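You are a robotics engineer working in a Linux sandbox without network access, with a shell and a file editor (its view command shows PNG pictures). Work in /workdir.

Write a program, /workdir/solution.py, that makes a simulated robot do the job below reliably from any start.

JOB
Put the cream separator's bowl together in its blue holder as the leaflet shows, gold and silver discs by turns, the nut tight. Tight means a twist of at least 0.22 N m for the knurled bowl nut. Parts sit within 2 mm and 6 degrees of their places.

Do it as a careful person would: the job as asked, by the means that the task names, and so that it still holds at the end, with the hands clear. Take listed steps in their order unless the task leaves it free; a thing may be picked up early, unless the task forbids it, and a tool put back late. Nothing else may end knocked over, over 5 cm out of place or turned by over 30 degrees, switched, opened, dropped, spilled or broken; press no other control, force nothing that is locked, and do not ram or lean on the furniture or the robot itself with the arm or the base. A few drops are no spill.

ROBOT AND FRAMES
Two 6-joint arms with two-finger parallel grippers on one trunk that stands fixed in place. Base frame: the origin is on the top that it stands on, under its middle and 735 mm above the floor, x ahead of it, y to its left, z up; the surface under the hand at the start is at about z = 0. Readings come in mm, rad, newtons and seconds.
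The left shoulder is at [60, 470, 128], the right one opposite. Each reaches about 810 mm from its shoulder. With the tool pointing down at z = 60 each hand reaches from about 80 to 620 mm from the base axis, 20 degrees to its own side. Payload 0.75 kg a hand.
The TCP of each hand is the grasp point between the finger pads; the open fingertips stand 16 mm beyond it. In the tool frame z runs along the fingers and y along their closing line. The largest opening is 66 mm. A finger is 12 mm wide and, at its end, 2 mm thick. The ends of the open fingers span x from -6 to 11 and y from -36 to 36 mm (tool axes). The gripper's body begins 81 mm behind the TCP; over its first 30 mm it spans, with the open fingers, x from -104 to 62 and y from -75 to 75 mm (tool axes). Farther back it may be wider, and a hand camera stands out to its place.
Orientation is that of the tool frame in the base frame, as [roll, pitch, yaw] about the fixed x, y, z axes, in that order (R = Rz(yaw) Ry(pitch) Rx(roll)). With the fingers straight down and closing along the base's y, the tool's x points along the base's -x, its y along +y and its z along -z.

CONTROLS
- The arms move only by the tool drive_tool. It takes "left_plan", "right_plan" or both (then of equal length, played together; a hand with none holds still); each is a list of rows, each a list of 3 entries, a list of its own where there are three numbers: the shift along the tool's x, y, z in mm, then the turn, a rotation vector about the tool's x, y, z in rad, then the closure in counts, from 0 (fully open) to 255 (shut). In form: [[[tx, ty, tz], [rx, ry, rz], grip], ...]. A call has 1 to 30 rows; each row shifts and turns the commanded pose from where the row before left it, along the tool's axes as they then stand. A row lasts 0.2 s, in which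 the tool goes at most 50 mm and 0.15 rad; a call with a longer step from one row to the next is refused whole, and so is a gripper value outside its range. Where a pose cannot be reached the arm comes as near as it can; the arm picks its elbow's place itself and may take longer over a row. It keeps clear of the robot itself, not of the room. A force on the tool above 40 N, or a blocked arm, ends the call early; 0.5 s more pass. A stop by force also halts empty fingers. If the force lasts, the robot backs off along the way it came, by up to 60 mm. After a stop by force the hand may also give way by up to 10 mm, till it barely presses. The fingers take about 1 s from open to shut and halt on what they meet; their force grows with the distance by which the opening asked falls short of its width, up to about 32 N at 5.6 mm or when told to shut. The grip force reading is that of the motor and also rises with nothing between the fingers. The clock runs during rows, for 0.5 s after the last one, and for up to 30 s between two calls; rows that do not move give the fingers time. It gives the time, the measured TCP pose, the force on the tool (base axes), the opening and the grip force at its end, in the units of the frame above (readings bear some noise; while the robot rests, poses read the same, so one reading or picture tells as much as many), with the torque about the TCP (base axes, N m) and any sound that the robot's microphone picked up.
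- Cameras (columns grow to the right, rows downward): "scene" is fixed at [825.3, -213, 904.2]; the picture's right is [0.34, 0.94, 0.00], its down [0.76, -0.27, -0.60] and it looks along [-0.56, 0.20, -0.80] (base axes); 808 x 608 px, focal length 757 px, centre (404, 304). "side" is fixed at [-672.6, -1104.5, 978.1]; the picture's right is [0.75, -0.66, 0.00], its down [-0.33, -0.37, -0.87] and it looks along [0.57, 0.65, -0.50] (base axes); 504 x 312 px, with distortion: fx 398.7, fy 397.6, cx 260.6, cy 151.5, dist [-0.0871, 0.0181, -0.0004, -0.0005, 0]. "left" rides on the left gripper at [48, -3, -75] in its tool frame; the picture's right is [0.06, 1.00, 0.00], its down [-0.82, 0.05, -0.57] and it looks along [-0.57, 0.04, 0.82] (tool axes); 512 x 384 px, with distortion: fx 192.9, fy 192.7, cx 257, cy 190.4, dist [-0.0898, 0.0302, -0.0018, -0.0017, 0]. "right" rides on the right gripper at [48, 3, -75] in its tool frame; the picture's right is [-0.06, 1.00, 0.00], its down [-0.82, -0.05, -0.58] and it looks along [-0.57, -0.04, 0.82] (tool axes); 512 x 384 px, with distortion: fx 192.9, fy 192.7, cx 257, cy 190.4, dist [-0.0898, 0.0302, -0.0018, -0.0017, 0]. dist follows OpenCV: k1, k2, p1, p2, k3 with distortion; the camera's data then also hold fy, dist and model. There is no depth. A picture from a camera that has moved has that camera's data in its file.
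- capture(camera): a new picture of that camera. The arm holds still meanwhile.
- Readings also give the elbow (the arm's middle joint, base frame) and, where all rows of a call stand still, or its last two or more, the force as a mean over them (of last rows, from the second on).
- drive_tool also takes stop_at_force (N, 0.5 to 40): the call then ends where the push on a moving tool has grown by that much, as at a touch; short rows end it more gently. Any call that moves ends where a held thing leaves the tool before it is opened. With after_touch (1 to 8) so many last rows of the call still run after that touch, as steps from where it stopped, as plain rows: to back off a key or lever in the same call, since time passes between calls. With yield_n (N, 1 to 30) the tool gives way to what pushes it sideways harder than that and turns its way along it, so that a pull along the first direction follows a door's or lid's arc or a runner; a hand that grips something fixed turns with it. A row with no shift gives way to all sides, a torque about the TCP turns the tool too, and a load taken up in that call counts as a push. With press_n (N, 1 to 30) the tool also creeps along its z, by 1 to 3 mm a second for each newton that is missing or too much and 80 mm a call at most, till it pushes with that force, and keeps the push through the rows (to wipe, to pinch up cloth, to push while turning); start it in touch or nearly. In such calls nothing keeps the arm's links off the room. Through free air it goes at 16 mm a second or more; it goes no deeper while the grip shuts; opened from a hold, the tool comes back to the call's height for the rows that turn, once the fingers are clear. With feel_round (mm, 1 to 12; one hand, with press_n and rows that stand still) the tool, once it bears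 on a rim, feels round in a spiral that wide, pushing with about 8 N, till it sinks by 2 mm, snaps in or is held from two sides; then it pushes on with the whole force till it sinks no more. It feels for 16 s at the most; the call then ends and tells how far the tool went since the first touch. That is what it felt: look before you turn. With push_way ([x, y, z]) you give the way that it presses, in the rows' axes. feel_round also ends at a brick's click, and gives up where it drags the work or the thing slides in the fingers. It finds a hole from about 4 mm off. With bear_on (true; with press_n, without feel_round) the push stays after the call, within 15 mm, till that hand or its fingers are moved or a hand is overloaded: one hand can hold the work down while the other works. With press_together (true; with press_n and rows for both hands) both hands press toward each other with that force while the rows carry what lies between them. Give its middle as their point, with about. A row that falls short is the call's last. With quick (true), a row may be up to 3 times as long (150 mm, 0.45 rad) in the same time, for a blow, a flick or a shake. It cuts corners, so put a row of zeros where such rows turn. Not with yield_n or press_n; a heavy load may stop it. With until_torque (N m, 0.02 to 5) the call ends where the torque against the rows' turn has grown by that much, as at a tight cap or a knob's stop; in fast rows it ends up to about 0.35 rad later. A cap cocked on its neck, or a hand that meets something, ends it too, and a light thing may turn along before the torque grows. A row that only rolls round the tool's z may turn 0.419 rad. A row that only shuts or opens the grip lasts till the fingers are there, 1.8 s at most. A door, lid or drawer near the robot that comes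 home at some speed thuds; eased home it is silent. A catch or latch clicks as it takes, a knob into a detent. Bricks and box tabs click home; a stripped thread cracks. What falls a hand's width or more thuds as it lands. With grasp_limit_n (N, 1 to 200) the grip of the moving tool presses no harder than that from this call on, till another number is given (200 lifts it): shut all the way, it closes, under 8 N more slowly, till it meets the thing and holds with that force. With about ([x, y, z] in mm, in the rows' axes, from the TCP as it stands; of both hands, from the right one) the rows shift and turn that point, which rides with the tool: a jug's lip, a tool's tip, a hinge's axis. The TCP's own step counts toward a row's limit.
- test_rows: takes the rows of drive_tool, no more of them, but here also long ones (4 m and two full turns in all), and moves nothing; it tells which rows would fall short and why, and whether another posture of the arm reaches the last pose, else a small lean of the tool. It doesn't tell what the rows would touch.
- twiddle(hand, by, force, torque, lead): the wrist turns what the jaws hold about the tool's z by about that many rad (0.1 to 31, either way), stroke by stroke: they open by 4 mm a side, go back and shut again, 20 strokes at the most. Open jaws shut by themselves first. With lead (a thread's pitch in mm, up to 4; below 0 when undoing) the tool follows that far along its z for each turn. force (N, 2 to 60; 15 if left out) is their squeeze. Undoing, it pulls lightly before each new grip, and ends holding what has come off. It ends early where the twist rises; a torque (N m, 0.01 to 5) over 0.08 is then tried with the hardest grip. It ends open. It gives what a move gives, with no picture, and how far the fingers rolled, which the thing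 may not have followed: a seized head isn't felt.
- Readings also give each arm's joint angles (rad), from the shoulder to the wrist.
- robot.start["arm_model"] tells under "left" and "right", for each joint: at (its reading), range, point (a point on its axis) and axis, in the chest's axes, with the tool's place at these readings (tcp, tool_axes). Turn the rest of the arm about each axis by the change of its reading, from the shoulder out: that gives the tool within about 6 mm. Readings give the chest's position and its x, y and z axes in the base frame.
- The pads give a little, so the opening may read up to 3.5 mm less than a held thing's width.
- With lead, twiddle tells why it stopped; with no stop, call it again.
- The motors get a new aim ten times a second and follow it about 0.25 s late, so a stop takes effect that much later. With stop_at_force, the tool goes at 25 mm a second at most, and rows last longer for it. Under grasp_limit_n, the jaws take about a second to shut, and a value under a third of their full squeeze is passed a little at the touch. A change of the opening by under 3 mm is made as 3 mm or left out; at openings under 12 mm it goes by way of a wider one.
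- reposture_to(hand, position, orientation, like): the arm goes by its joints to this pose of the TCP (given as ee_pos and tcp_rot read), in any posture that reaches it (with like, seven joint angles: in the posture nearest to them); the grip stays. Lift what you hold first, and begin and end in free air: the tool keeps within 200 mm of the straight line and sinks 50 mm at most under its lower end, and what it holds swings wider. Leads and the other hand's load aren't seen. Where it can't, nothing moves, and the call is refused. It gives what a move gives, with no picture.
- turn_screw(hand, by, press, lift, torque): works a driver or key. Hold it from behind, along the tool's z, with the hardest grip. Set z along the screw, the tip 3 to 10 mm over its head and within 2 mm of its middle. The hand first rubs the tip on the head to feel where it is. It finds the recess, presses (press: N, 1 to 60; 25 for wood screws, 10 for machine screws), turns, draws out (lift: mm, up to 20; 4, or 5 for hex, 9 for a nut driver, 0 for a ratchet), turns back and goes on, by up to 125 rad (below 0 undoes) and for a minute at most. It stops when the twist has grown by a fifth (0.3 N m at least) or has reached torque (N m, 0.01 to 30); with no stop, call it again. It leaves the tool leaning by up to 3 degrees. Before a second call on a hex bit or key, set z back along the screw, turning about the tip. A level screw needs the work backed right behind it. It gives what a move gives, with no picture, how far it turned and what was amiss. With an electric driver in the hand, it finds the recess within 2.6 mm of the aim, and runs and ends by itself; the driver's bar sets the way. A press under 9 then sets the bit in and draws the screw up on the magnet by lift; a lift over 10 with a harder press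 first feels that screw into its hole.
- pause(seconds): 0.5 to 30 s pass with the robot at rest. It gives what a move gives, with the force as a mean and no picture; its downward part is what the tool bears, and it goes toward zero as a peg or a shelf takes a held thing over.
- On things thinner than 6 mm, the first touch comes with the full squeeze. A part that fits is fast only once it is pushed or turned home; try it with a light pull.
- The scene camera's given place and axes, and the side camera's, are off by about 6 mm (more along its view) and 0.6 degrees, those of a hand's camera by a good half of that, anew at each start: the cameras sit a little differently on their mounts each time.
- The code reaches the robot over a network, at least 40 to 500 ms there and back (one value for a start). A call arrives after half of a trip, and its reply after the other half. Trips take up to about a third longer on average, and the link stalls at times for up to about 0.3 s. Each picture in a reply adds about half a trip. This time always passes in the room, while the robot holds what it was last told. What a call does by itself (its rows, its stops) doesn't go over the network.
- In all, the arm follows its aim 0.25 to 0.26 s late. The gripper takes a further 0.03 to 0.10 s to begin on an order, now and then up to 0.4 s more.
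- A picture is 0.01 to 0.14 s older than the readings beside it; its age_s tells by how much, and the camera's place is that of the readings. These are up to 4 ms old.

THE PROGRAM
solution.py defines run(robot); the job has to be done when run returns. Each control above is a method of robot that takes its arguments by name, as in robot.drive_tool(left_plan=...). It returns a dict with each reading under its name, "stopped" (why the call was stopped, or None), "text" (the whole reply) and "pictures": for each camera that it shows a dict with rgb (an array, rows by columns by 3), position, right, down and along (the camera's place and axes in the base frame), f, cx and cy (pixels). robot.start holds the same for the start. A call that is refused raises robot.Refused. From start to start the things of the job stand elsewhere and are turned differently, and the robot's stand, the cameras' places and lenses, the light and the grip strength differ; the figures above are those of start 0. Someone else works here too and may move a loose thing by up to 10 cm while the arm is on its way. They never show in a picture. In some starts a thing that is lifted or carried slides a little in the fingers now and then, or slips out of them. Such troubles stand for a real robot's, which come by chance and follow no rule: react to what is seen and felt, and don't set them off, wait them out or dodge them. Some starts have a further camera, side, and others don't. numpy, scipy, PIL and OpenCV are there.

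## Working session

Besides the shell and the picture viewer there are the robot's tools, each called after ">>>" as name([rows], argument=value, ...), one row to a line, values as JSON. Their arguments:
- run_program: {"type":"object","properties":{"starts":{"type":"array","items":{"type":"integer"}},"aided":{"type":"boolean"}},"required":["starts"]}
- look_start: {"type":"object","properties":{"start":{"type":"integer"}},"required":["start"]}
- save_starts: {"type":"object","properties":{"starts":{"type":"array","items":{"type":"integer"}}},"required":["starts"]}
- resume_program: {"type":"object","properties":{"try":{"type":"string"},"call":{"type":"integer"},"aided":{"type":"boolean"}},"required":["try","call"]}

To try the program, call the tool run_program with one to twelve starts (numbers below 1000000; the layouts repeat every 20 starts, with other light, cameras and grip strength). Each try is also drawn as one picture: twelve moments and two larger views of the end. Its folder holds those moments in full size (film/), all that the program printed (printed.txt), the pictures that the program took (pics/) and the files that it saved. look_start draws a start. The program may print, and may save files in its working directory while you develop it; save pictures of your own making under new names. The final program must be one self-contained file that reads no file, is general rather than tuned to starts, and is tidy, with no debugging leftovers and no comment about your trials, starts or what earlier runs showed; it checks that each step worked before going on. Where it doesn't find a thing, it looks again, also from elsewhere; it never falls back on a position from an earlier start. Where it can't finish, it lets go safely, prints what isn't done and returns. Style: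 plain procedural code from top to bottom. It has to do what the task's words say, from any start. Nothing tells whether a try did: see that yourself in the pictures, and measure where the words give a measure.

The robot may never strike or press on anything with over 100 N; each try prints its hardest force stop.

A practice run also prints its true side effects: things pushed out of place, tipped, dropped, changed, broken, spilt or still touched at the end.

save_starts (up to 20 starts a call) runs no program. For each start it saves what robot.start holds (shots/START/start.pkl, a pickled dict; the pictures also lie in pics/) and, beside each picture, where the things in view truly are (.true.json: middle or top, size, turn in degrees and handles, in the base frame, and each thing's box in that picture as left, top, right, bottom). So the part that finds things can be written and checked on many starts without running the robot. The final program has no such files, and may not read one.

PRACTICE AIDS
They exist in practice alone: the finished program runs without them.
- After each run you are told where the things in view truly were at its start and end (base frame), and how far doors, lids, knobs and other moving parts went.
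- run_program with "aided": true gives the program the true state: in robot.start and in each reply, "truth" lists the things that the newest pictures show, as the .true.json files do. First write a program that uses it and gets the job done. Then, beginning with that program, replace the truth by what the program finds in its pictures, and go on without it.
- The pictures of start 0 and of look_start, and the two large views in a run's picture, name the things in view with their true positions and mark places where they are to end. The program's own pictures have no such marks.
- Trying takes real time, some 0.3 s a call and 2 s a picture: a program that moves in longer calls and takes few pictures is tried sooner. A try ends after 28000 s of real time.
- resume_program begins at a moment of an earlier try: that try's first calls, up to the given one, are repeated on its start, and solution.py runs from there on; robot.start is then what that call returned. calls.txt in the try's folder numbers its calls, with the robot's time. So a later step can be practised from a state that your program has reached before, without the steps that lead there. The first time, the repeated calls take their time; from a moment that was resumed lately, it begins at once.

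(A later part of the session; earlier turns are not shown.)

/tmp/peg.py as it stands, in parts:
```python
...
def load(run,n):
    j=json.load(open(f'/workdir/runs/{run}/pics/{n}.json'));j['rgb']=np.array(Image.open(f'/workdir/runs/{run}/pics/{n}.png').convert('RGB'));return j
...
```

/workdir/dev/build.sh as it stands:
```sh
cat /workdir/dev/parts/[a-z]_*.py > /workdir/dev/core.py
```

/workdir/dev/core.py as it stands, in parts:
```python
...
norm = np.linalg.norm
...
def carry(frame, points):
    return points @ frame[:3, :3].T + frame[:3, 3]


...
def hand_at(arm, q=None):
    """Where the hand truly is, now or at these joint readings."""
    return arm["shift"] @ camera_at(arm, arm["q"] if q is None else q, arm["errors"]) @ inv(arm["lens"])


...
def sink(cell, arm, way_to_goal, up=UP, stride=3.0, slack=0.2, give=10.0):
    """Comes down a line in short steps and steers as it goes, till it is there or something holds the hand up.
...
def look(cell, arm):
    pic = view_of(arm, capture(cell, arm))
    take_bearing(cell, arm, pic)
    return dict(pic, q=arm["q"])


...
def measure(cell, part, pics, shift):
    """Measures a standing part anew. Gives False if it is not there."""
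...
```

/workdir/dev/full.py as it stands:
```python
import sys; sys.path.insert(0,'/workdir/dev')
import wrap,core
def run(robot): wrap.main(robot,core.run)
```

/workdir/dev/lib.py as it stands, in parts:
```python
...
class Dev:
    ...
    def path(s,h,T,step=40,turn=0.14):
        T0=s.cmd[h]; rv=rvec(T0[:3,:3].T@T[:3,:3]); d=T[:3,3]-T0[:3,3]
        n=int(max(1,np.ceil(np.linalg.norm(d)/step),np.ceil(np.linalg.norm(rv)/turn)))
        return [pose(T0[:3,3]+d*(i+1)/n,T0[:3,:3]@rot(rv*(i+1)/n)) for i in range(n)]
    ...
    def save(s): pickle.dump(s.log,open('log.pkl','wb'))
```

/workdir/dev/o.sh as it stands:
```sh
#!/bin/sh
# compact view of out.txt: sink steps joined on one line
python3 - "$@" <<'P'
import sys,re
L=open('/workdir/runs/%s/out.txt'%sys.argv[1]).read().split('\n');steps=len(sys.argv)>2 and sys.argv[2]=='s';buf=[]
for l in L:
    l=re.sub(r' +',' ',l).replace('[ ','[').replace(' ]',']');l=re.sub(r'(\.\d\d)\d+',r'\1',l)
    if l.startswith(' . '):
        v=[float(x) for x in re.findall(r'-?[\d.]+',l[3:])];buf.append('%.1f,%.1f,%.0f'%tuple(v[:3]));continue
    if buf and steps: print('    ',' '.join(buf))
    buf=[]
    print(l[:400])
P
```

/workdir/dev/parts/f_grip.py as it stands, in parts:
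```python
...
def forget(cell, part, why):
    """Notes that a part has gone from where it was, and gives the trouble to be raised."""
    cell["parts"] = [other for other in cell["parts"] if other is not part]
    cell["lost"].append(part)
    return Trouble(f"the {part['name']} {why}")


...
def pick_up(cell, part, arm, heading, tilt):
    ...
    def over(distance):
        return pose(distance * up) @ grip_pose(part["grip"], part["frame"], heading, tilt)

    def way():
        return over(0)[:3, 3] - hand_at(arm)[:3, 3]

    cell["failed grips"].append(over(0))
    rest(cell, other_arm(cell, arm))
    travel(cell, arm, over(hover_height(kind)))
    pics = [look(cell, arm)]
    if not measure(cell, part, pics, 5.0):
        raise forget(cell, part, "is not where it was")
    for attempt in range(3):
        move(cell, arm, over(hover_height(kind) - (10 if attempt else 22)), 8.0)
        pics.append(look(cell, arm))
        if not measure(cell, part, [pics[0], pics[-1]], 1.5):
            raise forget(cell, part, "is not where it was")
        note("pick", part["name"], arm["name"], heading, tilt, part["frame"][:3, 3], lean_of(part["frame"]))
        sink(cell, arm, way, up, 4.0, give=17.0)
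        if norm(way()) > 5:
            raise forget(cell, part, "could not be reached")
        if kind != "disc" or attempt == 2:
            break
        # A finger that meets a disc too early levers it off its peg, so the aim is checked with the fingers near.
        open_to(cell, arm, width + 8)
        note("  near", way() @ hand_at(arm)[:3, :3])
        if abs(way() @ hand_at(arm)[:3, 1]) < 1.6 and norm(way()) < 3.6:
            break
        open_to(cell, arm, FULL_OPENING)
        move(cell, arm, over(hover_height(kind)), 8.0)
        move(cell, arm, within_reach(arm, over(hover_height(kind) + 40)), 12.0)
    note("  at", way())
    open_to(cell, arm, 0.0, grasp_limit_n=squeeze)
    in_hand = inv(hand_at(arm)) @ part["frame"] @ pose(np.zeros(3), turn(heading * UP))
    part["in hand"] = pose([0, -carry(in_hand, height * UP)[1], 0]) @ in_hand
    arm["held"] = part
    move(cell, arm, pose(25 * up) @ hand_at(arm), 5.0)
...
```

```bash
cd /workdir; python3 - <<'P'
from PIL import Image,ImageDraw
import glob
W,H=404,304
m=Image.new('RGB',(W*4,H*3))
for k,s in enumerate(range(180,190)):
    f=sorted(glob.glob(f'runs/049_start{s}/film/*.png'))[-1]
    im=Image.open(f).convert('RGB').resize((W,H));ImageDraw.Draw(im).text((4,4),str(s),fill=(255,255,0));m.paste(im,(k%4*W,k//4*H))
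m.save('dev/ends.png')
P
ls runs/049_start189/pics | grep -c png; ls runs/049_start182/pics | grep png | tr '\n' ' '; echo; ls runs/049_start189/pics | grep png | tr '\n' ' '; echo; ls runs/049_start186/pics | grep png | tr '\n' ' '
```

```text
166
000_left.png 000_right.png 000_scene.png 000_side.png 002_left.png 004_right.png 008_left.png 011_left.png 013_left.png 016_left.png 018_left.png 021_left.png 023_left.png 025_left.png 028_left.png 032_right.png 034_right.png 037_right.png 039_right.png 042_right.png 044_right.png 046_right.png 049_right.png 051_right.png 054_right.png 056_right.png 075_right.png 077_right.png 080_left.png 083_right.png 086_left.png 091_right.png 093_right.png 097_right.png 111_right.png 114_right.png 116_right.png 126_right.png 129_right.png 131_right.png 148_right.png 160_right.png 162_right.png 165_right.png 174_right.png 176_right.png 178_right.png 180_right.png 212_right.png 216_left.png 218_left.png 228_left.png 230_left.png 232_left.png 242_left.png 262_left.png 266_right.png 268_right.png 280_right.png 296_right.png 298_right.png 300_right.png 308_right.png 326_right.png 330_left.png 332_left.png 341_left.png 343_left.png 346_left.png 356_left.png 372_left.png 375_right.png 377_right.png 379_right.png 381_right.png 383_right.png 386_right.png 388_right.png 390_right.png 392_right.png 394_right.png 396_right.png 398_right.png 400_right.png 403_right.png 405_right.png 415_right.png 417_right.png 419_right.png 428_right.png 443_right.png 446_left.png 449_left.png 458_left.png 460_left.png 462_left.png 469_left.png 486_left.png 488_left.png 490_left.png 501_left.png 503_left.png 505_left.png 512_left.png 531_left.png 533_left.png 535_left.png 547_left.png 564_left.png 577_left.png 579_left.png 581_left.png 589_left.png 606_left.png 608_left.png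 610_left.png 623_left.png 638_left.png 655_left.png 657_left.png 659_left.png 661_left.png 663_left.png 665_left.png 676_left.png 678_left.png 693_right.png 695_right.png 697_right.png 700_right.png 703_left.png 705_left.png 714_left.png 716_left.png 729_left.png 731_left.png 733_left.png 735_left.png 737_left.png 739_left.png 751_left.png 753_left.png 755_left.png 762_left.png 777_left.png 779_left.png 781_left.png 789_left.png 791_left.png 793_left.png 802_left.png 818_left.png 821_right.png 823_right.png 831_right.png 833_right.png 835_right.png 842_right.png 857_right.png 859_right.png 861_right.png 871_right.png 873_right.png 875_right.png 877_right.png 889_right.png 893_right.png 901_right.png 903_right.png 913_right.png 918_right.png 927_right.png 932_right.png 934_right.png 948_right.png 963_right.png 
000_left.png 000_right.png 000_scene.png 000_side.png 002_left.png 004_right.png 008_left.png 011_left.png 013_left.png 016_left.png 018_left.png 021_left.png 023_left.png 026_left.png 028_left.png 032_right.png 035_right.png 037_right.png 040_right.png 042_right.png 045_right.png 047_right.png 050_right.png 052_right.png 055_right.png 057_right.png 074_right.png 076_right.png 079_left.png 082_right.png 085_left.png 090_right.png 092_right.png 095_right.png 1007_right.png 108_right.png 111_right.png 113_right.png 124_right.png 126_right.png 128_right.png 146_right.png 159_right.png 161_right.png 163_right.png 172_right.png 174_right.png 177_right.png 180_right.png 214_right.png 217_left.png 219_left.png 230_left.png 233_left.png 235_left.png 245_left.png 270_left.png 274_right.png 276_right.png 287_right.png 303_right.png 305_right.png 307_right.png 315_right.png 334_right.png 338_left.png 340_left.png 349_left.png 351_left.png 354_left.png 361_left.png 379_left.png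 382_right.png 384_right.png 395_right.png 413_right.png 426_right.png 428_right.png 430_right.png 439_right.png 455_right.png 459_left.png 461_left.png 469_left.png 471_left.png 473_left.png 482_left.png 499_left.png 503_right.png 505_right.png 516_right.png 534_right.png 536_right.png 538_right.png 546_right.png 570_right.png 573_left.png 575_left.png 587_left.png 602_left.png 615_left.png 618_left.png 620_left.png 626_left.png 646_left.png 648_left.png 651_left.png 663_left.png 678_left.png 694_left.png 696_left.png 698_left.png 700_left.png 702_left.png 704_left.png 717_left.png 730_left.png 732_left.png 744_left.png 746_left.png 748_left.png 750_left.png 752_left.png 754_left.png 764_left.png 767_left.png 782_right.png 784_right.png 786_right.png 788_right.png 790_right.png 792_right.png 802_right.png 804_right.png 807_right.png 815_right.png 828_right.png 831_left.png 833_left.png 842_left.png 844_left.png 846_left.png 854_left.png 868_left.png 871_right.png 873_right.png 881_right.png 883_right.png 885_right.png 893_right.png 908_right.png 910_right.png 912_right.png 922_right.png 924_right.png 926_right.png 929_right.png 944_right.png 948_right.png 958_right.png 963_right.png 968_right.png 973_right.png 975_right.png 989_right.png 995_right.png 
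000_left.png 000_right.png 000_scene.png 000_side.png 002_left.png 004_right.png 009_left.png 011_left.png 014_left.png 016_left.png 019_left.png 021_left.png 024_left.png 026_left.png 029_left.png 033_right.png 035_right.png 038_right.png 040_right.png 043_right.png 045_right.png 048_right.png 050_right.png 053_right.png 056_right.png 058_right.png 075_right.png 077_right.png 080_left.png 083_right.png 086_left.png 091_right.png 093_right.png 096_right.png 109_right.png 112_right.png 114_right.png 123_right.png 126_right.png 128_right.png 146_right.png 169_right.png 171_right.png 174_right.png 183_right.png 185_right.png 187_right.png 190_right.png 224_right.png 227_left.png 230_left.png 240_left.png 242_left.png 244_left.png 254_left.png 275_left.png 277_left.png 279_left.png 290_left.png 292_left.png 294_left.png 303_left.png 322_left.png 324_left.png 326_left.png 337_left.png 339_left.png 341_left.png 350_left.png 370_left.png 372_left.png 374_left.png 384_left.png 387_left.png 389_left.png 396_left.png 417_left.png 419_left.png 421_left.png 432_left.png 434_left.png 436_left.png 443_left.png 458_left.png 460_left.png 462_left.png 472_left.png 475_left.png 477_left.png 485_left.png 505_left.png 507_left.png 509_left.png 518_left.png 520_left.png 522_left.png 531_left.png 544_left.png 546_left.png 548_left.png 559_left.png 561_left.png 563_left.png 571_left.png 586_left.png 588_left.png 590_left.png 599_left.png 601_left.png 603_left.png 610_left.png 624_left.png 627_right.png 629_right.png 637_right.png 639_right.png 641_right.png 650_right.png 668_right.png 670_right.png 672_right.png 682_right.png 684_right.png 697_left.png 699_left.png 706_left.png 710_left.png 712_left.png 715_left.png 731_left.png 733_left.png 735_left.png 737_left.png 739_left.png 741_left.png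 744_left.png 754_left.png 757_left.png 759_left.png 762_left.png 778_left.png 781_left.png 793_left.png 795_left.png 808_left.png 813_left.png 818_left.png 823_left.png 825_left.png 838_left.png 844_left.png 861_left.png 
```

View /workdir/dev/ends.png

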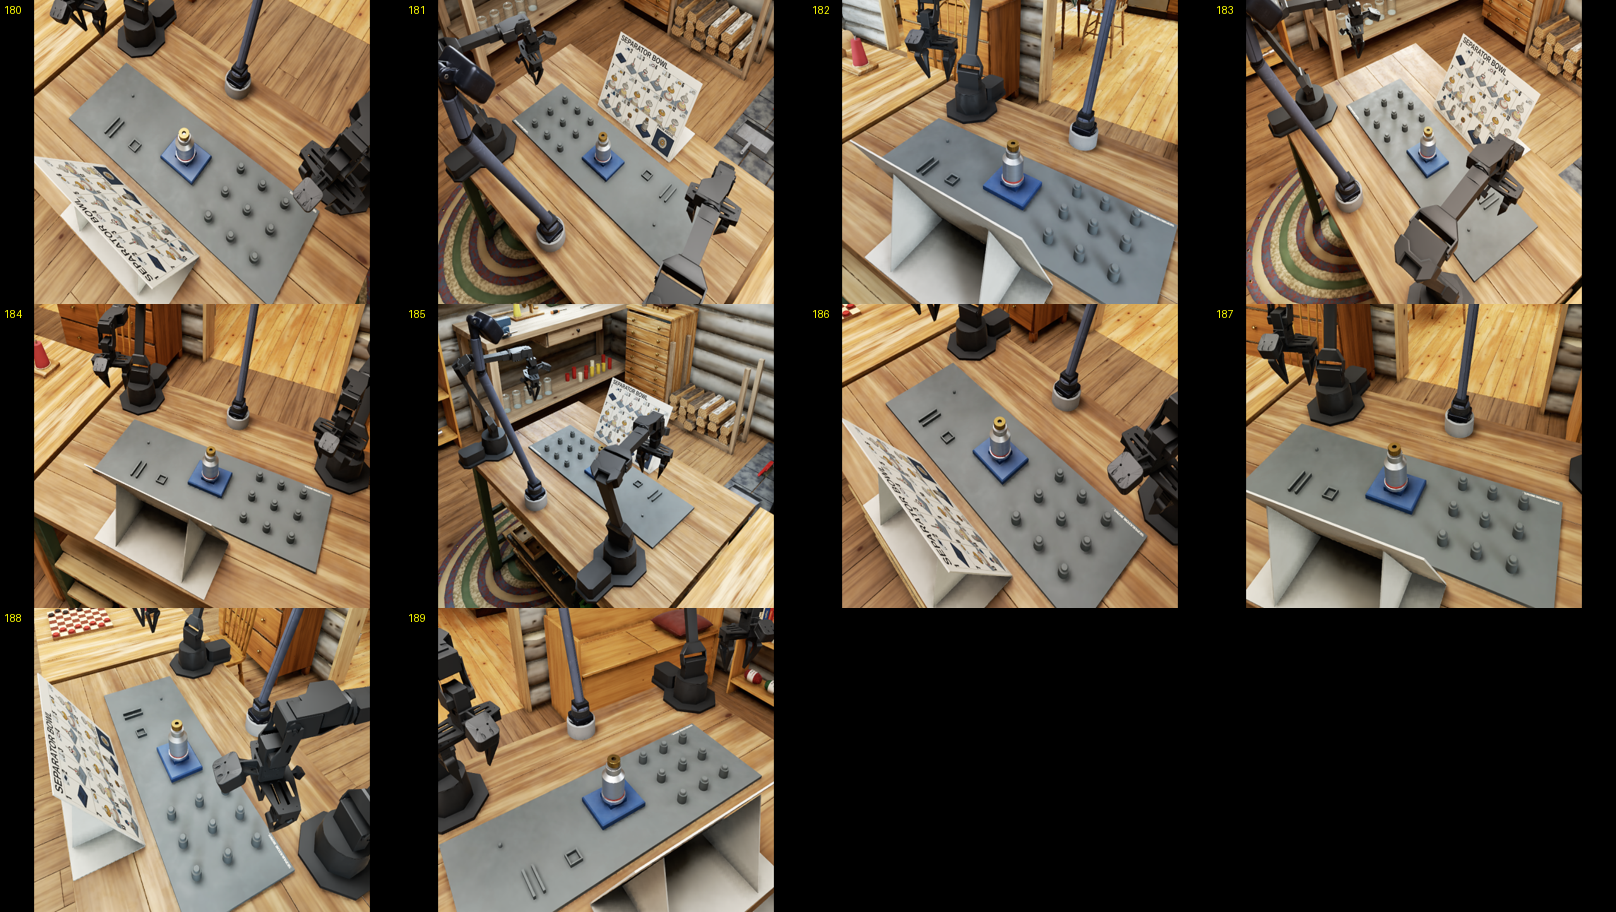

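```bash
cd /workdir; python3 - <<'P'
from PIL import Image,ImageDraw
import glob,os
last=sorted(glob.glob('runs/049_start185/pics/*.png'),key=lambda f:int(os.path.basename(f).split('_')[0]))[-1]
L=[(182,'638_left'),(182,'655_left'),(182,'657_left'),(182,'665_left'),
   (189,'678_left'),(189,'694_left'),(189,'696_left'),(189,'704_left'),
   (186,'731_left'),(186,'735_left'),(186,'741_left'),(185,os.path.basename(last)[:-4])]
W,H=400,300
m=Image.new('RGB',(W*4,H*3))
for k,(s,n) in enumerate(L):
    im=Image.open(f'runs/049_start{s}/pics/{n}.png').convert('RGB').resize((W,H));ImageDraw.Draw(im).text((4,4),f'{s} {n}',fill=(255,255,0));m.paste(im,(k%4*W,k//4*H))
m.save('dev/inc.png')
P
cmp solution.py runs/049_start189/solution.py && echo "solution.py is the file that was run"; head -12 solution.py
```

```text
solution.py is the file that was run
"""Puts a cream separator's bowl together in its blue holder.

Lengths are in mm. The working frame has its origin on the table top under the holder's socket and
its axes along the parts board. Each arm is calibrated against that board through its hand camera,
and each part is measured in that camera before it is gripped, in the hand, and on its seat.
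"""
import cv2
import numpy as np
from scipy.spatial.transform import Rotation

inv = np.linalg.inv
norm = np.linalg.norm
```

View /workdir/dev/inc.png

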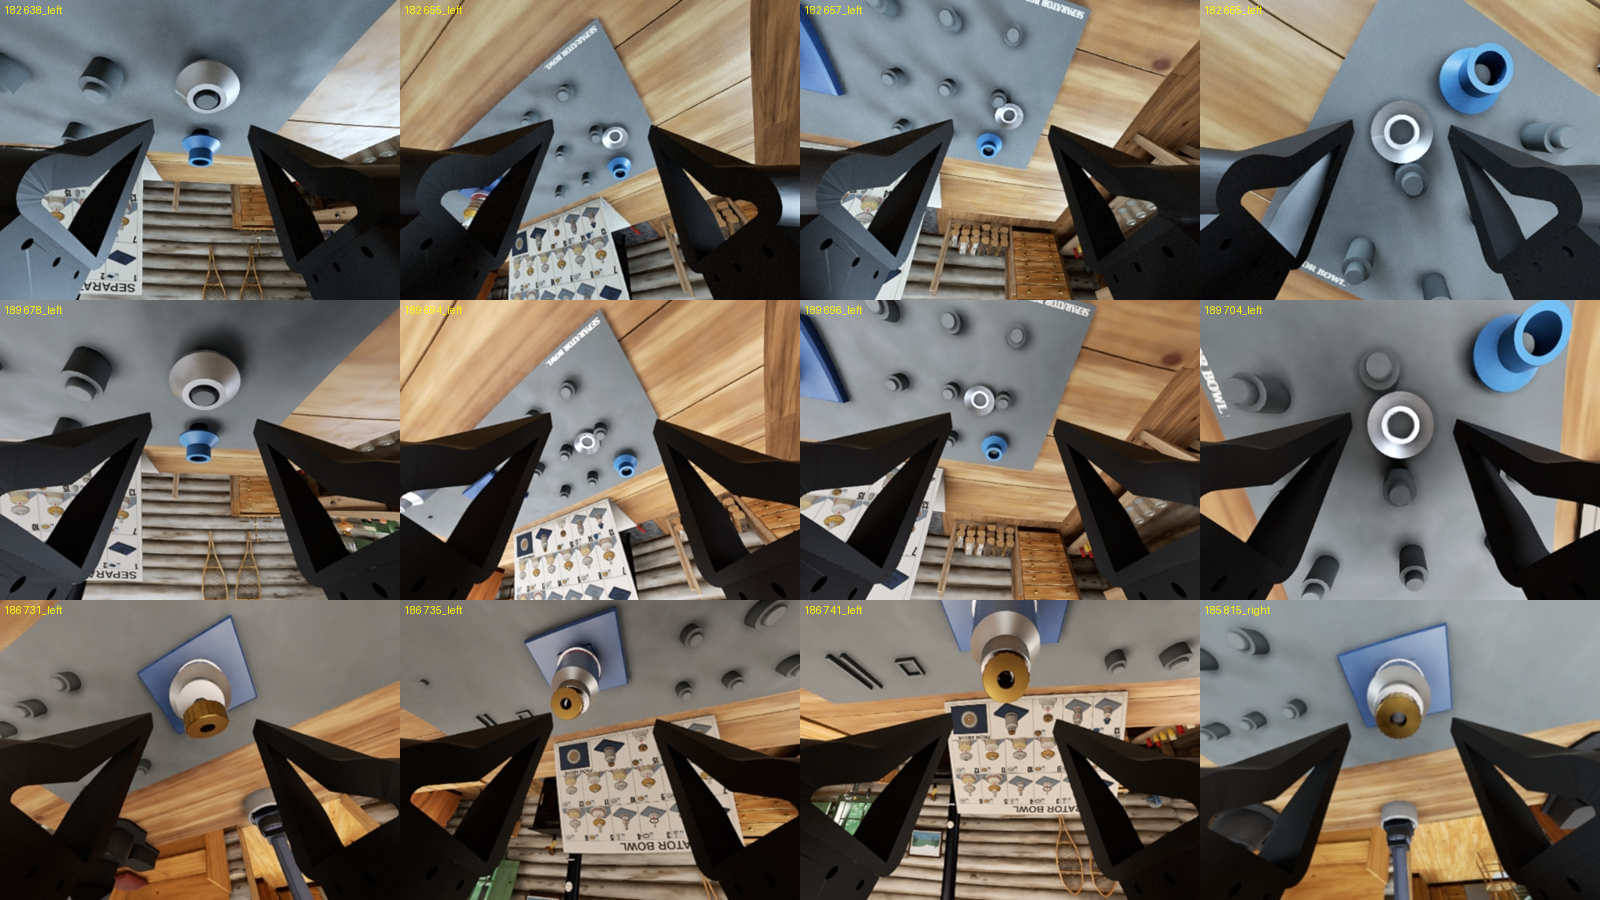

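```bash
cd /workdir; python3 - <<'P'
import glob,re,numpy as np
rows=[]
for f in sorted(glob.glob('runs/04[0-6]_start*/out.txt'))+sorted(glob.glob('runs/03[6-9]_start*/out.txt')):
    L=open(f).read().split('\n');cur=None
    for i,l in enumerate(L):
        if l.startswith('pick ') and 'disc' in l and 'top' not in l:
            if cur is None: cur=dict(f=f.split('/')[1],l=re.sub(r' +',' ',l),near=[],sh=[],n=0)
            cur['n']+=1
        elif cur is not None and l.startswith('  near'):
            cur['near'].append([round(float(x),1) for x in re.findall(r'-?[\d.]+',l)])
        elif cur is not None and l.startswith('  at'):
            cur['at']=[round(float(x),1) for x in re.findall(r'-?[\d.]+',l)]
            nxt=[x for x in L[i+1:i+4]]
            cur['drop']=any('not in the hand' in x for x in nxt);cur['shake']=re.sub(r' +',' ',nxt[0])
            rows.append(cur);cur=None
        elif cur is not None and l.startswith('Trying'): cur=None
print(len(rows),[sum(r['n']==k for r in rows) for k in (1,2,3)],[sum(r['n']==k and r['drop'] for r in rows) for k in (1,2,3)])
for r in rows:
    if r['n']>=3 or r['drop']: print(r['f'],r['l'][5:70],r['near'],'at',r['at'],r['shake'][:60],'DROP' if r['drop'] else '')
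P
```

```text
110 [89, 14, 7] [0, 0, 0]
044_start167 silver disc left 0.0 0.48 [ 5.25 340.19 25.83] 0.0 [[-1.5, -2.1, -1.1], [-2.3, -2.3, 0.7]] at [0.3, -0.3, 0.1]  shake [-1.1 2.4 -0.59] [-5.79 15.05 -2.71] 48.6 
045_start165 silver disc right 1.178 0.24 [-84.95 170.03 25.8 ] 0.0 [[-1.8, -0.4, -3.7], [-3.7, 0.7, -2.1]] at [-0.8, 0.9, -0.3]  shake [-1.4 -0.6 -0.8] [ 5.78 11.01 2.1 ] 48.8 
046_start171 silver disc left 0.0 0.48 [ 5.19 340.07 26.06] 0.0 [[-0.5, -2.3, -0.6], [-2.6, -1.7, -1.3]] at [0.3, 0.5, -0.5]  shake [-1.1 1.2 -0.9] [4.24 7.08 4.95] 49.2 
046_start175 gold disc left -0.196 0.56 [-84.57 340.33 25.91] 0.0 [[-0.0, -2.0, -1.1], [-2.1, -2.9, -1.2]] at [0.5, -0.7, -0.0]  shake [ 0.1 2.5 -0.8] [-3.72 13.48 6.78] 47.6 
046_start175 silver disc left 0.0 0.56 [ 5.26 340.2 25.94] 0.0 [[-0.5, -3.4, -1.5], [-2.3, -3.9, -0.9]] at [0.2, -0.3, 0.4]  shake [-0.2 2.5 -0.6] [-3.66 12.53 5.41] 49.1 
046_start178 silver disc left -0.196 0.48 [ 4.87 340.43 25.82] 0.0 [[-0.0, -1.6, 0.3], [-0.8, -2.5, -0.3]] at [-0.1, 0.3, -0.0]  shake [-1.39 2.6 -1.01] [-3.3 5.48 11.45] 47.8 
046_start179 silver disc left -0.393 0.0 [-106.27 -69.94 9.71] 0.0 [[0.4, 4.0, 0.7], [-1.0, -3.2, 0.5]] at [-0.1, -0.3, -1.0]  shake [-0.6 1.4 -0.3] [ 4.55 23.78 4.74] 48.2 
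```

```bash
cd /workdir; python3 - <<'P'
import glob,os,json
for s in (182,189,185,187):
    fs=sorted(glob.glob(f'runs/049_start{s}/pics/*_left.json'),key=lambda f:int(os.path.basename(f).split('_')[0]))
    print(s)
    for f in fs:
        n=int(os.path.basename(f).split('_')[0])
        if s==182 and 525<n<660 or s==189 and 570<n<700:
            d=json.load(open(f));print('  ',n,[round(x) for x in d['position']],[round(x,2) for x in d['right']])
P
sed -n 570,625p runs/049_start182/calls.txt | tr '\n' ';'
```

```text
182
   531 [295, -10, 156] [0.89, 0.46, 0.01]
   533 [232, 331, 130] [0.98, 0.2, -0.0]
   535 [233, 332, 107] [0.98, 0.2, -0.0]
   547 [235, 331, 121] [0.98, 0.2, 0.0]
   564 [234, 331, 121] [0.98, 0.2, 0.01]
   577 [232, 332, 110] [0.98, 0.19, -0.0]
   579 [294, -16, 218] [0.88, 0.45, 0.16]
   581 [288, -20, 204] [0.87, 0.45, 0.19]
   589 [289, -17, 167] [0.87, 0.45, 0.19]
   606 [288, -15, 154] [0.88, 0.44, 0.19]
   608 [263, 253, 133] [-0.02, 1.0, -0.0]
   610 [261, 253, 107] [-0.01, 1.0, -0.0]
   623 [261, 253, 120] [-0.01, 1.0, 0.0]
   638 [261, 252, 122] [-0.01, 1.0, -0.01]
   655 [234, 340, 273] [0.59, 0.81, 0.0]
   657 [270, 245, 275] [-0.17, 0.99, 0.01]
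   659 [331, 267, 275] [0.59, 0.81, 0.01]
189
   573 [225, 337, 123] [0.98, 0.18, 0.01]
   575 [229, 336, 103] [0.99, 0.16, 0.0]
   587 [232, 333, 119] [0.98, 0.17, 0.02]
   602 [232, 333, 118] [0.99, 0.17, 0.01]
   615 [229, 332, 108] [0.98, 0.18, 0.02]
   618 [290, -22, 217] [0.87, 0.45, 0.19]
   620 [291, -22, 194] [0.87, 0.45, 0.19]
   626 [289, -21, 166] [0.87, 0.45, 0.19]
   646 [285, -16, 156] [0.87, 0.45, 0.19]
   648 [259, 254, 123] [0.01, 1.0, 0.0]
   651 [258, 253, 102] [0.02, 1.0, 0.01]
   663 [257, 252, 112] [0.02, 1.0, 0.02]
   678 [256, 253, 112] [0.02, 1.0, 0.02]
   694 [233, 336, 270] [0.61, 0.79, 0.05]
   696 [263, 240, 271] [-0.13, 0.99, 0.05]
   698 [328, 259, 273] [0.6, 0.8, 0.05]
185
187
570 955.0 s drive_tool;571 957.9 s drive_tool;572 958.0 s capture;573 959.7 s drive_tool;574 961.1 s drive_tool;575 962.5 s drive_tool;576 964.0 s drive_tool;577 965.4 s drive_tool;578 966.8 s drive_tool;579 968.2 s drive_tool;580 969.7 s drive_tool;581 971.1 s drive_tool;582 973.4 s drive_tool;583 975.4 s drive_tool;584 978.0 s drive_tool;585 980.1 s drive_tool;586 982.9 s drive_tool;587 983.0 s capture;588 984.6 s drive_tool;589 986.1 s drive_tool;590 987.5 s drive_tool;591 989.0 s drive_tool;592 990.4 s drive_tool;593 991.8 s drive_tool;594 993.3 s drive_tool;595 994.7 s drive_tool;596 996.1 s drive_tool;597 997.4 s drive_tool;598 1001.4 s drive_tool;599 1004.9 s drive_tool;600 1007.0 s pause;601 1009.7 s drive_tool;602 1012.7 s drive_tool;603 1012.8 s capture;604 1015.6 s drive_tool;605 1015.7 s capture;606 1018.4 s drive_tool;607 1018.5 s capture;608 1021.4 s drive_tool;609 1021.5 s capture;610 1043.5 s drive_tool;611 1043.6 s capture;612 1045.7 s drive_tool;613 1045.8 s capture;614 1047.4 s drive_tool;615 1048.9 s drive_tool;616 1050.3 s drive_tool;617 1051.7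 s drive_tool;618 1053.2 s drive_tool;619 1054.4 s drive_tool;620 1056.6 s drive_tool;621 1059.1 s drive_tool;622 1061.7 s drive_tool;623 1061.8 s capture;624 1071.0 s drive_tool;625 1071.2 s capture;
```

```bash
cd /workdir; python3 - <<'P'
import glob,re,numpy as np
num=lambda l:[float(x) for x in re.findall(r'-?\d+\.?\d*(?:e-?\d+)?',l)]
files=[f for f in sorted(glob.glob('runs/0[2-4][0-9]_start*/out.txt')) if '  near' in open(f).read()]
print(len(files))
pairs=[]
for f in files:
    L=open(f).read().split('\n');cur=None
    for i,l in enumerate(L):
        if l.startswith('pick ') and 'disc' in l and 'top' not in l:
            v=num(l)
            if cur is None: cur=dict(f=f.split('/')[1],arm=l.split()[3],v=v,att=[])
            cur['v']=v
        elif cur is not None and l.startswith('  near'):
            cur['att'].append((np.array(num(L[i-1])[:3]),np.array(num(l))))
        elif cur is not None and l.startswith('  at'):
            if len(cur['att'])>1:
                h=cur['v'][0];cl=np.array([-np.sin(h),np.cos(h),0])
                last=np.array(num(L[i+1])[:3])
                print(cur['f'],cur['arm'],np.round(cur['v'][:4],1),' shake',[round(float(s@cl),1) for s,_ in cur['att']],'final',round(float(last@cl),1),' miss',[round(float(n[1]),1) for _,n in cur['att']], 'drop' if any('not in the hand' in x for x in L[i+1:i+4]) else '')
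                pairs.append((cur['att'][0][0]@cl,cur['att'][1][0]@cl,cur['att'][0][1][1],cur['att'][1][1][1]))
            cur=None
        elif cur is not None and l.startswith('Trying'): cur=None
p=np.array(pairs);print(len(p),np.corrcoef(p.T).round(2))
for g in (0,.5,.7,1): print(g,'by shake',np.mean(np.abs(p[:,3]+g*p[:,0])<1.6).round(2),np.sqrt(np.mean((p[:,3]+g*p[:,0])**2)).round(2),'by miss',np.mean(np.abs(p[:,3]-g*p[:,2])<1.6).round(2),np.sqrt(np.mean((p[:,3]-g*p[:,2])**2)).round(2))
P
```

```text
25
030_start114 left [-6.00e-01  2.00e-01  4.80e+00  2.55e+02]  shake [-0.5, -0.0] final 0.0  miss [0.3, -0.2] 
030_start116 left [  0.    0.2  56.8 149.5]  shake [2.7, 1.9] final 1.2  miss [-1.9, -1.0] 
030_start116 left [  0.4   0.2  31.5 182.9]  shake [1.4, 1.7] final -0.0  miss [-2.3, -1.4] 
030_start116 left [  0.2   0.5 -86.4 175.2]  shake [1.3, 0.9] final 0.2  miss [-1.0, -0.5] 
030_start118 left [ -0.8   0.5  95.1 170.2]  shake [1.0, -0.1] final 0.5  miss [-0.7, 0.5] 
030_start118 right [ 2.2  0.   2.2 -3. ]  shake [1.7, 3.4] final 2.1  miss [-2.1, -3.0] 
030_start118 left [  0.4  -2.6  50.6 125.2]  shake [1.3, 1.0] final 0.2  miss [-1.6, -1.1] 
030_start118 left [  0.4  -2.6  50.2 123.2]  shake [2.6, 2.0] final 0.3  miss [-1.7, -1.2] 
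031_start118 left [  0.   -2.7  54.4 314.3]  shake [1.8, 0.1] final 1.2  miss [-2.0, -0.4] 
031_start118 left [  -3.1   -2.3 -100.8   82. ]  shake [0.1, -0.8] final -0.2  miss [1.5, 2.7] 
031_start118 left [  1.6  -2.4  92.5 103.7]  shake [1.9, 1.8] final -0.4  miss [2.9, 2.3] 
031_start118 right [  -0.6    2.7 -102.8   84.2]  shake [0.1, -1.2] final -1.2  miss [-1.1, 0.1] 
031_start118 left [  1.2  -2.1 -54.1 401.9]  shake [-1.9, -0.8] final 0.3  miss [-2.1, 0.6] 
031_start118 left [ -1.2   0.5 -38.3 410.4]  shake [-3.1, -1.9] final -1.0  miss [2.0, 0.1] 
032_start118 left [ -1.4  -2.6  54.3 314.4]  shake [-1.1, -0.6] final 0.9  miss [-1.7, -1.0] 
032_start118 right [ -1.   -2.2 -99.6  81.5]  shake [0.3, -0.3] final -0.9  miss [3.2, 1.3] 
034_start108 left [ -0.6   0.2  95.  170.4]  shake [0.7, 0.2] final -0.0  miss [0.1, 0.0] 
043_start162 left [ -1.4   0.5 -70.2 377.7]  shake [-2.3, -1.6] final -2.3  miss [1.9, 1.0] 
044_start167 left [ -1.4   0.5   5.4 254.9]  shake [0.8, -1.5] final -0.3  miss [-1.7, 1.3] 
044_start167 left [-2.000e-01  5.000e-01 -8.490e+01  3.403e+02]  shake [2.0, 1.1] final 0.9  miss [-2.4, -1.5] 
044_start167 left [  0.    0.5   5.2 340.1]  shake [2.5, 2.0] final 2.4  miss [-2.1, -2.3] 
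044_start169 left [  0.    0.5   4.5 340.3]  shake [2.4, 0.7] final 0.5  miss [-2.6, -0.5] 
045_start165 right [  1.2   0.2 -84.9 170. ]  shake [0.2, 0.1] final 1.1  miss [-0.4, 0.7] 
046_start171 left [ -1.4   0.5   5.3 254.9]  shake [-1.3, -1.2] final -0.7  miss [1.6, 1.0] 
046_start171 left [  0.    0.5   5.2 340.1]  shake [2.2, 1.5] final 1.2  miss [-2.3, -1.7] 
046_start173 right [  1.2   0.2 -85.1 170.2]  shake [-0.1, -1.2] final 0.3  miss [1.9, 0.7] 
046_start175 right [  1.2   0.4   5.5 170.3]  shake [1.1, 0.6] final -0.8  miss [-1.5, -0.5] 
046_start175 right [  1.2   0.2 -84.7 170.1]  shake [-0.0, -0.4] final 0.3  miss [0.4, 1.1] 
046_start175 left [-2.000e-01  6.000e-01 -8.450e+01  3.403e+02]  shake [0.7, 2.1] final 2.5  miss [-2.0, -2.9] 
046_start175 left [  0.    0.6   5.3 340.2]  shake [1.7, 3.3] final 2.5  miss [-3.4, -3.9] 
046_start177 left [ -0.8   0.3   5.  170.1]  shake [0.0, -0.4] final 0.4  miss [-0.1, 0.8] 
046_start177 left [ -1.    0.3 -85.3 255.2]  shake [-0.3, 0.0] final 0.5  miss [0.1, -0.6] 
046_start177 left [-8.000e-01  3.000e-01 -8.540e+01  3.398e+02]  shake [0.8, -0.6] final 0.1  miss [-1.9, 0.5] 
046_start178 left [ -1.6   0.5 -85.  255. ]  shake [-1.2, -1.3] final -1.6  miss [2.0, 0.5] 
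046_start178 left [-2.000e-01  5.000e-01  4.900e+00  3.403e+02]  shake [1.6, 1.5] final 2.3  miss [-1.6, -2.5] 
046_start179 left [ -0.6   0.    5.  170.1]  shake [0.4, 0.8] final -0.2  miss [-2.0, -1.1] 
046_start179 left [   2.4    2.3 -101.8  -44.1]  shake [-0.5, -0.2] final -2.3  miss [0.6, 0.8] 
046_start179 left [  -0.4    0.  -106.2  -70. ]  shake [-2.6, 3.2] final 1.1  miss [4.0, -3.2] 
38 [[ 1.    0.57 -0.63 -0.3 ]
 [ 0.57  1.   -0.36 -0.77]
 [-0.63 -0.36  1.    0.51]
 [-0.3  -0.77  0.51  1.  ]]
0 by shake 0.76 1.55 by miss 0.76 1.55
0.5 by shake 0.79 1.46 by miss 0.79 1.31
0.7 by shake 0.76 1.54 by miss 0.87 1.4
1 by shake 0.74 1.76 by miss 0.79 1.7
```

```bash
cd /workdir/dev && cp -r parts parts_049 && python3 - <<'P'
f='parts/f_grip.py'
s=open(f).read()
def sub(a,b):
    global s
    assert s.count(a)==1,a
    s=s.replace(a,b)
sub('''    def way():
        return over(0)[:3, 3] - hand_at(arm)[:3, 3]
''','''    def way(aside=0.0):
        return carry(over(0), np.array([0, aside, 0])) - hand_at(arm)[:3, 3]
''')
sub('''    pics = [look(cell, arm)]
    if not measure(cell, part, pics, 5.0):
        raise forget(cell, part, "is not where it was")
    for attempt in range(3):
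''','''    pics, aim_off = [look(cell, arm)], 0.0
    if not measure(cell, part, pics, 5.0):
        raise forget(cell, part, "is not where it was")
    for attempt in range(4):
''')
sub('''        sink(cell, arm, way, up, 4.0, give=17.0)
        if norm(way()) > 5:
''','''        sink(cell, arm, lambda: way(aim_off), up, 4.0, give=17.0)
        if norm(way(aim_off)) > 5:
''')
sub('attempt == 2:','attempt == 3:')
sub('''        if abs(way() @ hand_at(arm)[:3, 1]) < 1.6 and norm(way()) < 3.6:
            break
''','''        miss = way() @ hand_at(arm)[:3, 1]
        if abs(miss) < 1.6 and norm(way()) < 3.6:
            break
        aim_off = np.clip(aim_off + 0.6 * miss, -2.5, 2.5)
''')
open(f,'w').write(s)
P
cd /workdir; sh dev/build.sh; python3 dev/res.py 046_start175 9 11
```

```text
046_start175 490
```

>>> resume_program(try="046_start175", call=490)

```text
start 175: the program ran to its end; ended at 973 s after 96 calls; force stops 0; side effects: none; picture: runs/050_start175/film.png
truly, at the start (base frame, mm): bowl spindle middle [427.0, -215.0, 64.0], turned 131.0 degrees; sealing ring middle [415.0, -360.0, 22.0], turned -90.0 degrees; milk distributor middle [345.0, -463.0, 39.0], turned 73.0 degrees; pipped disc middle [340.0, 170.0, 32.0], turned -90.0 degrees; plain disc middle [250.0, 85.0, 32.0], turned -90.0 degrees; pipped disc middle [250.0, 255.0, 32.0], turned -90.0 degrees; plain disc middle [340.0, 85.0, 32.0], turned -90.0 degrees; pipped disc middle [430.0, 170.0, 32.0], turned -90.0 degrees; plain disc middle [340.0, 255.0, 32.0], turned -90.0 degrees; pipped disc middle [430.0, 85.0, 32.0], turned -90.0 degrees; plain disc middle [250.0, 170.0, 32.0], turned -90.0 degrees; necked top disc middle [430.0, 255.0, 39.0], turned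 -90.0 degrees; bowl hood middle [245.0, -233.0, 46.0], turned -72.0 degrees; knurled bowl nut middle [287.0, -366.0, 18.0], turned 46.0 degrees; separator bowl holder middle [335.0, -85.0, 24.0], turned -90.0 degrees; separator parts board middle [345.0, -85.0, 20.0], turned -90.0 degrees
truly, at the end (base frame, mm): bowl spindle middle [335.0, -85.0, 83.0], turned -180.0 degrees; sealing ring middle [335.0, -85.0, 50.0], turned -126.0 degrees; milk distributor middle [335.0, -85.0, 83.0], turned 133.0 degrees; pipped disc middle [336.0, -85.0, 73.0], turned -78.0 degrees; plain disc middle [336.0, -85.0, 77.0], turned -104.0 degrees; pipped disc middle [334.0, -84.0, 91.0], turned -141.0 degrees; plain disc middle [336.0, -84.0, 68.0], turned -111.0 degrees; pipped disc middle [335.0, -84.0, 82.0], turned -154.0 degrees; plain disc middle [335.0, -85.0, 95.0], turned -154.0 degrees; pipped disc middle [334.0, -85.0, 64.0], turned -105.0 degrees; plain disc middle [335.0, -84.0, 86.0], turned -110.0 degrees; necked top disc middle [430.0, 255.0, 39.0], turned -90.0 degrees; bowl hood middle [245.0, -233.0, 46.0], turned -72.0 degrees; knurled bowl nut middle [287.0, -366.0, 18.0], turned 46.0 degrees; separator bowl holder middle [335.0, -85.0, 24.0], turned -90.0 degrees; separator parts board middle [345.0, -85.0, 20.0], turned -90.0 degrees
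None calls 97 cpu 13
```

```bash
cd /workdir; sh dev/o.sh 050_start175; cp dev/full.py solution.py
```

```text
===== 9 gold disc # 0
pick gold disc left -0.19 0.56 [-84.56 340.32 25.93] 0.0
 shake [-1. 0.2 -0.5] [-2.71 6.65 -0.56] 57.7
 near [-0.17 -1.78 0.3]
 shake [0.1 0.3 -0.1] [-2.59 2.5 -1.61] 65.5
pick gold disc left -0.19 0.56 [-84.6 340.31 26.05] 0.0
 shake [0.1 1.5 -0.8] [-2.74 8.68 5.94] 57.7
 near [-1.26 -0.95 -1.5]
 at [0.1 -1. 1.93]
 shake [1.7 1.6 0.7] [3.33 3.31 1.26] 48.0
 down 85.5 [0.21 -0.19 1.04] 0.00
 down 77.5 [0.04 -0.46 -0.7] 0.00
 down 68.5 [-0.49 0.5 0.47] 0.00
 down 57.52 [-1.39 1.13 -0.57] 0.01
 shake [-1.8 2.3 -1.91] [-0.21 6.14 15.34] 65.9
sits True gold disc [0.8 0.29 -0.49] 0.0 0.91
===== 10 silver disc # 54
pick silver disc left 0.0 0.56 [5.42 340.27 25.86] 0.0
 shake [-0.5 1.6 -0.4] [-2.51 7.17 5.2] 58.9
 near [0.68 -0.12 -0.21]
 at [-0.69 -0.13 -0.18]
 shake [-0.3 0.8 0.] [-0.21 2.13 1.44] 49.1
 down 85.5 [-0.38 -0.03 -8.14] 0.01
 down 77.5 [-0.13 0.23 -0.52] 0.01
 down 68.5 [0.47 -0.03 -0.41] 0.01
 down 61.99 [0.18 0.55 0.36] 0.01
 shake [-0.5 0.4 -1.3] [1.55 3.27 10.8] 65.9
sits True silver disc [-0.28 -0.64 -0.4] 0.0 0.82
```

>>> run_program(starts=[182,189])

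```text
start 182: the program ran to its end; ended at 1272 s after 762 calls; force stops 0; side effects: none; picture: runs/051_start182/film.png
truly, at the start (base frame, mm): bowl spindle middle [360.0, -206.0, 64.0], turned 96.0 degrees; sealing ring middle [415.0, -360.0, 22.0], turned -90.0 degrees; milk distributor middle [481.0, -519.0, 39.0], turned 5.0 degrees; pipped disc middle [340.0, 170.0, 32.0], turned -90.0 degrees; plain disc middle [250.0, 85.0, 32.0], turned -90.0 degrees; pipped disc middle [250.0, 255.0, 32.0], turned -90.0 degrees; plain disc middle [340.0, 85.0, 32.0], turned -90.0 degrees; pipped disc middle [430.0, 170.0, 32.0], turned -90.0 degrees; plain disc middle [340.0, 255.0, 32.0], turned -90.0 degrees; pipped disc middle [430.0, 85.0, 32.0], turned -90.0 degrees; plain disc middle [250.0, 170.0, 32.0], turned -90.0 degrees; necked top disc middle [430.0, 255.0, 39.0], turned -90.0 degrees; bowl hood middle [234.0, -229.0, 46.0], turned -34.0 degrees; knurled bowl nut middle [269.0, -353.0, 18.0], turned 145.0 degrees; separator bowl holder middle [335.0, -85.0, 24.0], turned -90.0 degrees; separator parts board middle [345.0, -85.0, 20.0], turned -90.0 degrees
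truly, at the end (base frame, mm): bowl spindle middle [335.0, -85.0, 83.0], turned 88.0 degrees; sealing ring middle [335.0, -84.0, 49.0], turned -131.0 degrees; milk distributor middle [335.0, -86.0, 83.0], turned 72.0 degrees; pipped disc middle [335.0, -86.0, 73.0], turned -83.0 degrees; plain disc middle [335.0, -86.0, 77.0], turned -109.0 degrees; pipped disc middle [335.0, -86.0, 91.0], turned -81.0 degrees; plain disc middle [335.0, -86.0, 68.0], turned -107.0 degrees; pipped disc middle [335.0, -86.0, 82.0], turned -159.0 degrees; plain disc middle [335.0, -86.0, 95.0], turned -156.0 degrees; pipped disc middle [335.0, -86.0, 64.0], turned -108.0 degrees; plain disc middle [335.0, -86.0, 86.0], turned -115.0 degrees; necked top disc middle [335.0, -86.0, 107.0], turned -102.0 degrees; bowl hood middle [335.0, -86.0, 89.0], turned -38.0 degrees; knurled bowl nut middle [335.0, -85.0, 135.0], turned -1.0 degrees; separator bowl holder middle [335.0, -85.0, 24.0], turned -90.0 degrees; separator parts board middle [345.0, -85.0, 20.0], turned -90.0 degrees
None calls 763 cpu 95

start 189: the program ran to its end; ended at 1434 s after 765 calls; force stops 0; side effects: none; picture: runs/051_start189/film.png
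truly, at the start (base frame, mm): bowl spindle middle [441.0, -112.0, 64.0], turned -79.0 degrees; sealing ring middle [415.0, -360.0, 22.0], turned -90.0 degrees; milk distributor middle [319.0, -394.0, 39.0], turned 75.0 degrees; pipped disc middle [340.0, 170.0, 32.0], turned -90.0 degrees; plain disc middle [250.0, 85.0, 32.0], turned -90.0 degrees; pipped disc middle [250.0, 255.0, 32.0], turned -90.0 degrees; plain disc middle [340.0, 85.0, 32.0], turned -90.0 degrees; pipped disc middle [430.0, 170.0, 32.0], turned -90.0 degrees; plain disc middle [340.0, 255.0, 32.0], turned -90.0 degrees; pipped disc middle [430.0, 85.0, 32.0], turned -90.0 degrees; plain disc middle [250.0, 170.0, 32.0], turned -90.0 degrees; necked top disc middle [430.0, 255.0, 39.0], turned -90.0 degrees; bowl hood middle [207.0, -210.0, 46.0], turned 31.0 degrees; knurled bowl nut middle [220.0, -295.0, 18.0], turned 74.0 degrees; separator bowl holder middle [335.0, -85.0, 24.0], turned -90.0 degrees; separator parts board middle [345.0, -85.0, 20.0], turned -90.0 degrees
truly, at the end (base frame, mm): bowl spindle middle [335.0, -85.0, 83.0], turned -92.0 degrees; sealing ring middle [334.0, -86.0, 49.0], turned -131.0 degrees; milk distributor middle [334.0, -85.0, 83.0], turned 117.0 degrees; pipped disc middle [335.0, -85.0, 73.0], turned -83.0 degrees; plain disc middle [335.0, -85.0, 77.0], turned -108.0 degrees; pipped disc middle [335.0, -86.0, 91.0], turned -145.0 degrees; plain disc middle [335.0, -85.0, 68.0], turned -112.0 degrees; pipped disc middle [335.0, -85.0, 82.0], turned -155.0 degrees; plain disc middle [335.0, -85.0, 95.0], turned -156.0 degrees; pipped disc middle [335.0, -85.0, 64.0], turned -113.0 degrees; plain disc middle [334.0, -85.0, 86.0], turned -110.0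 degrees; necked top disc middle [335.0, -86.0, 107.0], turned -102.0 degrees; bowl hood middle [336.0, -86.0, 89.0], turned 24.0 degrees; knurled bowl nut middle [335.0, -85.0, 135.0], turned -44.0 degrees; separator bowl holder middle [335.0, -85.0, 24.0], turned -90.0 degrees; separator parts board middle [345.0, -85.0, 20.0], turned -90.0 degrees
None calls 766 cpu 97
```

```bash
cd /workdir; for s in 182 189; do echo == $s; sh dev/o.sh 051_start$s | grep -E "^pick .*disc|near|Trying|bowl|Stopped|STOPPED" | cut -c1-90; done; python3 dev/final.py; cp solution.py dev/solution_052.py; diff dev/solution_049.py solution.py
```

```text
== 182
pick gold disc left -0.78 0.48 [95.17 170.08 25.57] 0.0
 near [-0.61 -0.15 -0.52]
pick silver disc right 1.17 0.32 [5.32 169.95 25.86] 0.0
 near [-2.25 -0.95 -0.19]
pick gold disc left -1.37 0.48 [5.44 254.61 25.47] 0.0
 near [-0.57 0.91 -0.22]
pick silver disc right 1.17 0.16 [-84.85 169.68 26.3] 0.0
 near [-0.36 -0.48 -1.89]
pick gold disc left 0.0 0.48 [95.07 254.69 25.36] 0.0
 near [-1.6 -1.33 -1.42]
pick silver disc right 1.37 0.56 [-84.61 254.88 25.75] 0.0
 near [-1.08 -0.39 -0.46]
pick gold disc left -1.37 0.48 [-84.98 340.05 25.93] 0.0
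 near [-2.15 3.09 -0.47]
pick gold disc left -1.37 0.48 [-85.01 340.1 26.02] 0.0
 near [-0.71 0.42 -0.03]
pick silver disc left 0.0 0.48 [4.76 340.12 26.] 0.0
 near [-1.18 -3.42 -0.54]
pick silver disc left 0.0 0.48 [4.67 340.29 26.27] 0.0
 near [0.09 -0.29 -0.39]
pick top disc left -0.98 0.56 [94.91 340.33 26.2] 0.0
Trying again: the nut has slid in the fingers.
#729 STOPPED stopped in row 27 (right hand): the torque grew by the amount asked; the comm
#746 STOPPED stopped in row 2 (right hand): the torque grew by the amount asked; the comma
The bowl is together, and its nut has taken 0.38 N m.
== 189
pick gold disc left -0.78 0.48 [95.1 170.34 25.71] 0.0
 near [-0.92 -1.04 -1.09]
pick silver disc right 1.17 0.32 [5.26 170.31 25.69] 0.0
 near [-1.39 -1.37 -1.66]
pick gold disc left -1.37 0.56 [5.41 254.62 25.66] 0.0
 near [-2.09 1.03 -1.56]
pick silver disc right 1.17 0.16 [-85.09 169.83 26.13] 0.0
 near [-0.97 -0.65 -2.31]
pick gold disc left 0.0 0.56 [95.44 255.2 25.63] 0.0
 near [0.42 -1.73 -0.03]
pick gold disc left 0.0 0.56 [95.22 255.09 25.86] 0.0
 near [-1.38 -0.42 -0.97]
pick silver disc right 1.17 0.56 [-84.73 255.66 25.45] 0.0
 near [-2.99 1.73 -1.45]
pick silver disc right 1.17 0.56 [-84.72 255.56 25.63] 0.0
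 near [-2.57 -0.42 -1.75]
pick gold disc left -0.19 0.48 [-84.84 340.31 26.09] 0.0
 near [-1.74 -1.36 -0.69]
pick silver disc left 0.0 0.56 [5.03 340.26 26.06] 0.0
 near [-0.06 -2.95 -1.09]
pick silver disc left 0.0 0.56 [4.98 340.29 26.13] 0.0
 near [-0.7 -2.26 -0.55]
pick silver disc left 0.0 0.56 [4.95 340.3 26.25] 0.0
 near [-1.73 0.15 -0.93]
pick top disc left -0.98 0.56 [94.84 340.13 26.27] 0.0
#738 STOPPED stopped in row 25 (right hand): the torque grew by the amount asked; the comm
The bowl is together, and its nut has taken 0.37 N m.
unused ['run'] twice set()
locate_fingers undefined set() idle {'frame', 'eye'} shadows set()
find_camera undefined set() idle {'frame', 'eye'} shadows set()
1907 lines; long: []
1412,1413c1412,1413
<     def way():
<         return over(0)[:3, 3] - hand_at(arm)[:3, 3]
---
>     def way(aside=0.0):
>         return carry(over(0), np.array([0, aside, 0])) - hand_at(arm)[:3, 3]
1418c1418
<     pics = [look(cell, arm)]
---
>     pics, aim_off = [look(cell, arm)], 0.0
1421c1421
<     for attempt in range(3):
---
>     for attempt in range(4):
1426,1427c1426,1427
<         sink(cell, arm, way, up, 4.0, give=17.0)
<         if norm(way()) > 5:
---
>         sink(cell, arm, lambda: way(aim_off), up, 4.0, give=17.0)
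>         if norm(way(aim_off)) > 5:
1429c1429
<         if kind != "disc" or attempt == 2:
---
>         if kind != "disc" or attempt == 3:
1433c1433,1434
<         if abs(way() @ hand_at(arm)[:3, 1]) < 1.6 and norm(way()) < 3.6:
---
>         miss = way() @ hand_at(arm)[:3, 1]
>         if abs(miss) < 1.6 and norm(way()) < 3.6:
1434a1436
>         aim_off = np.clip(aim_off + 0.6 * miss, -2.5, 2.5)
```

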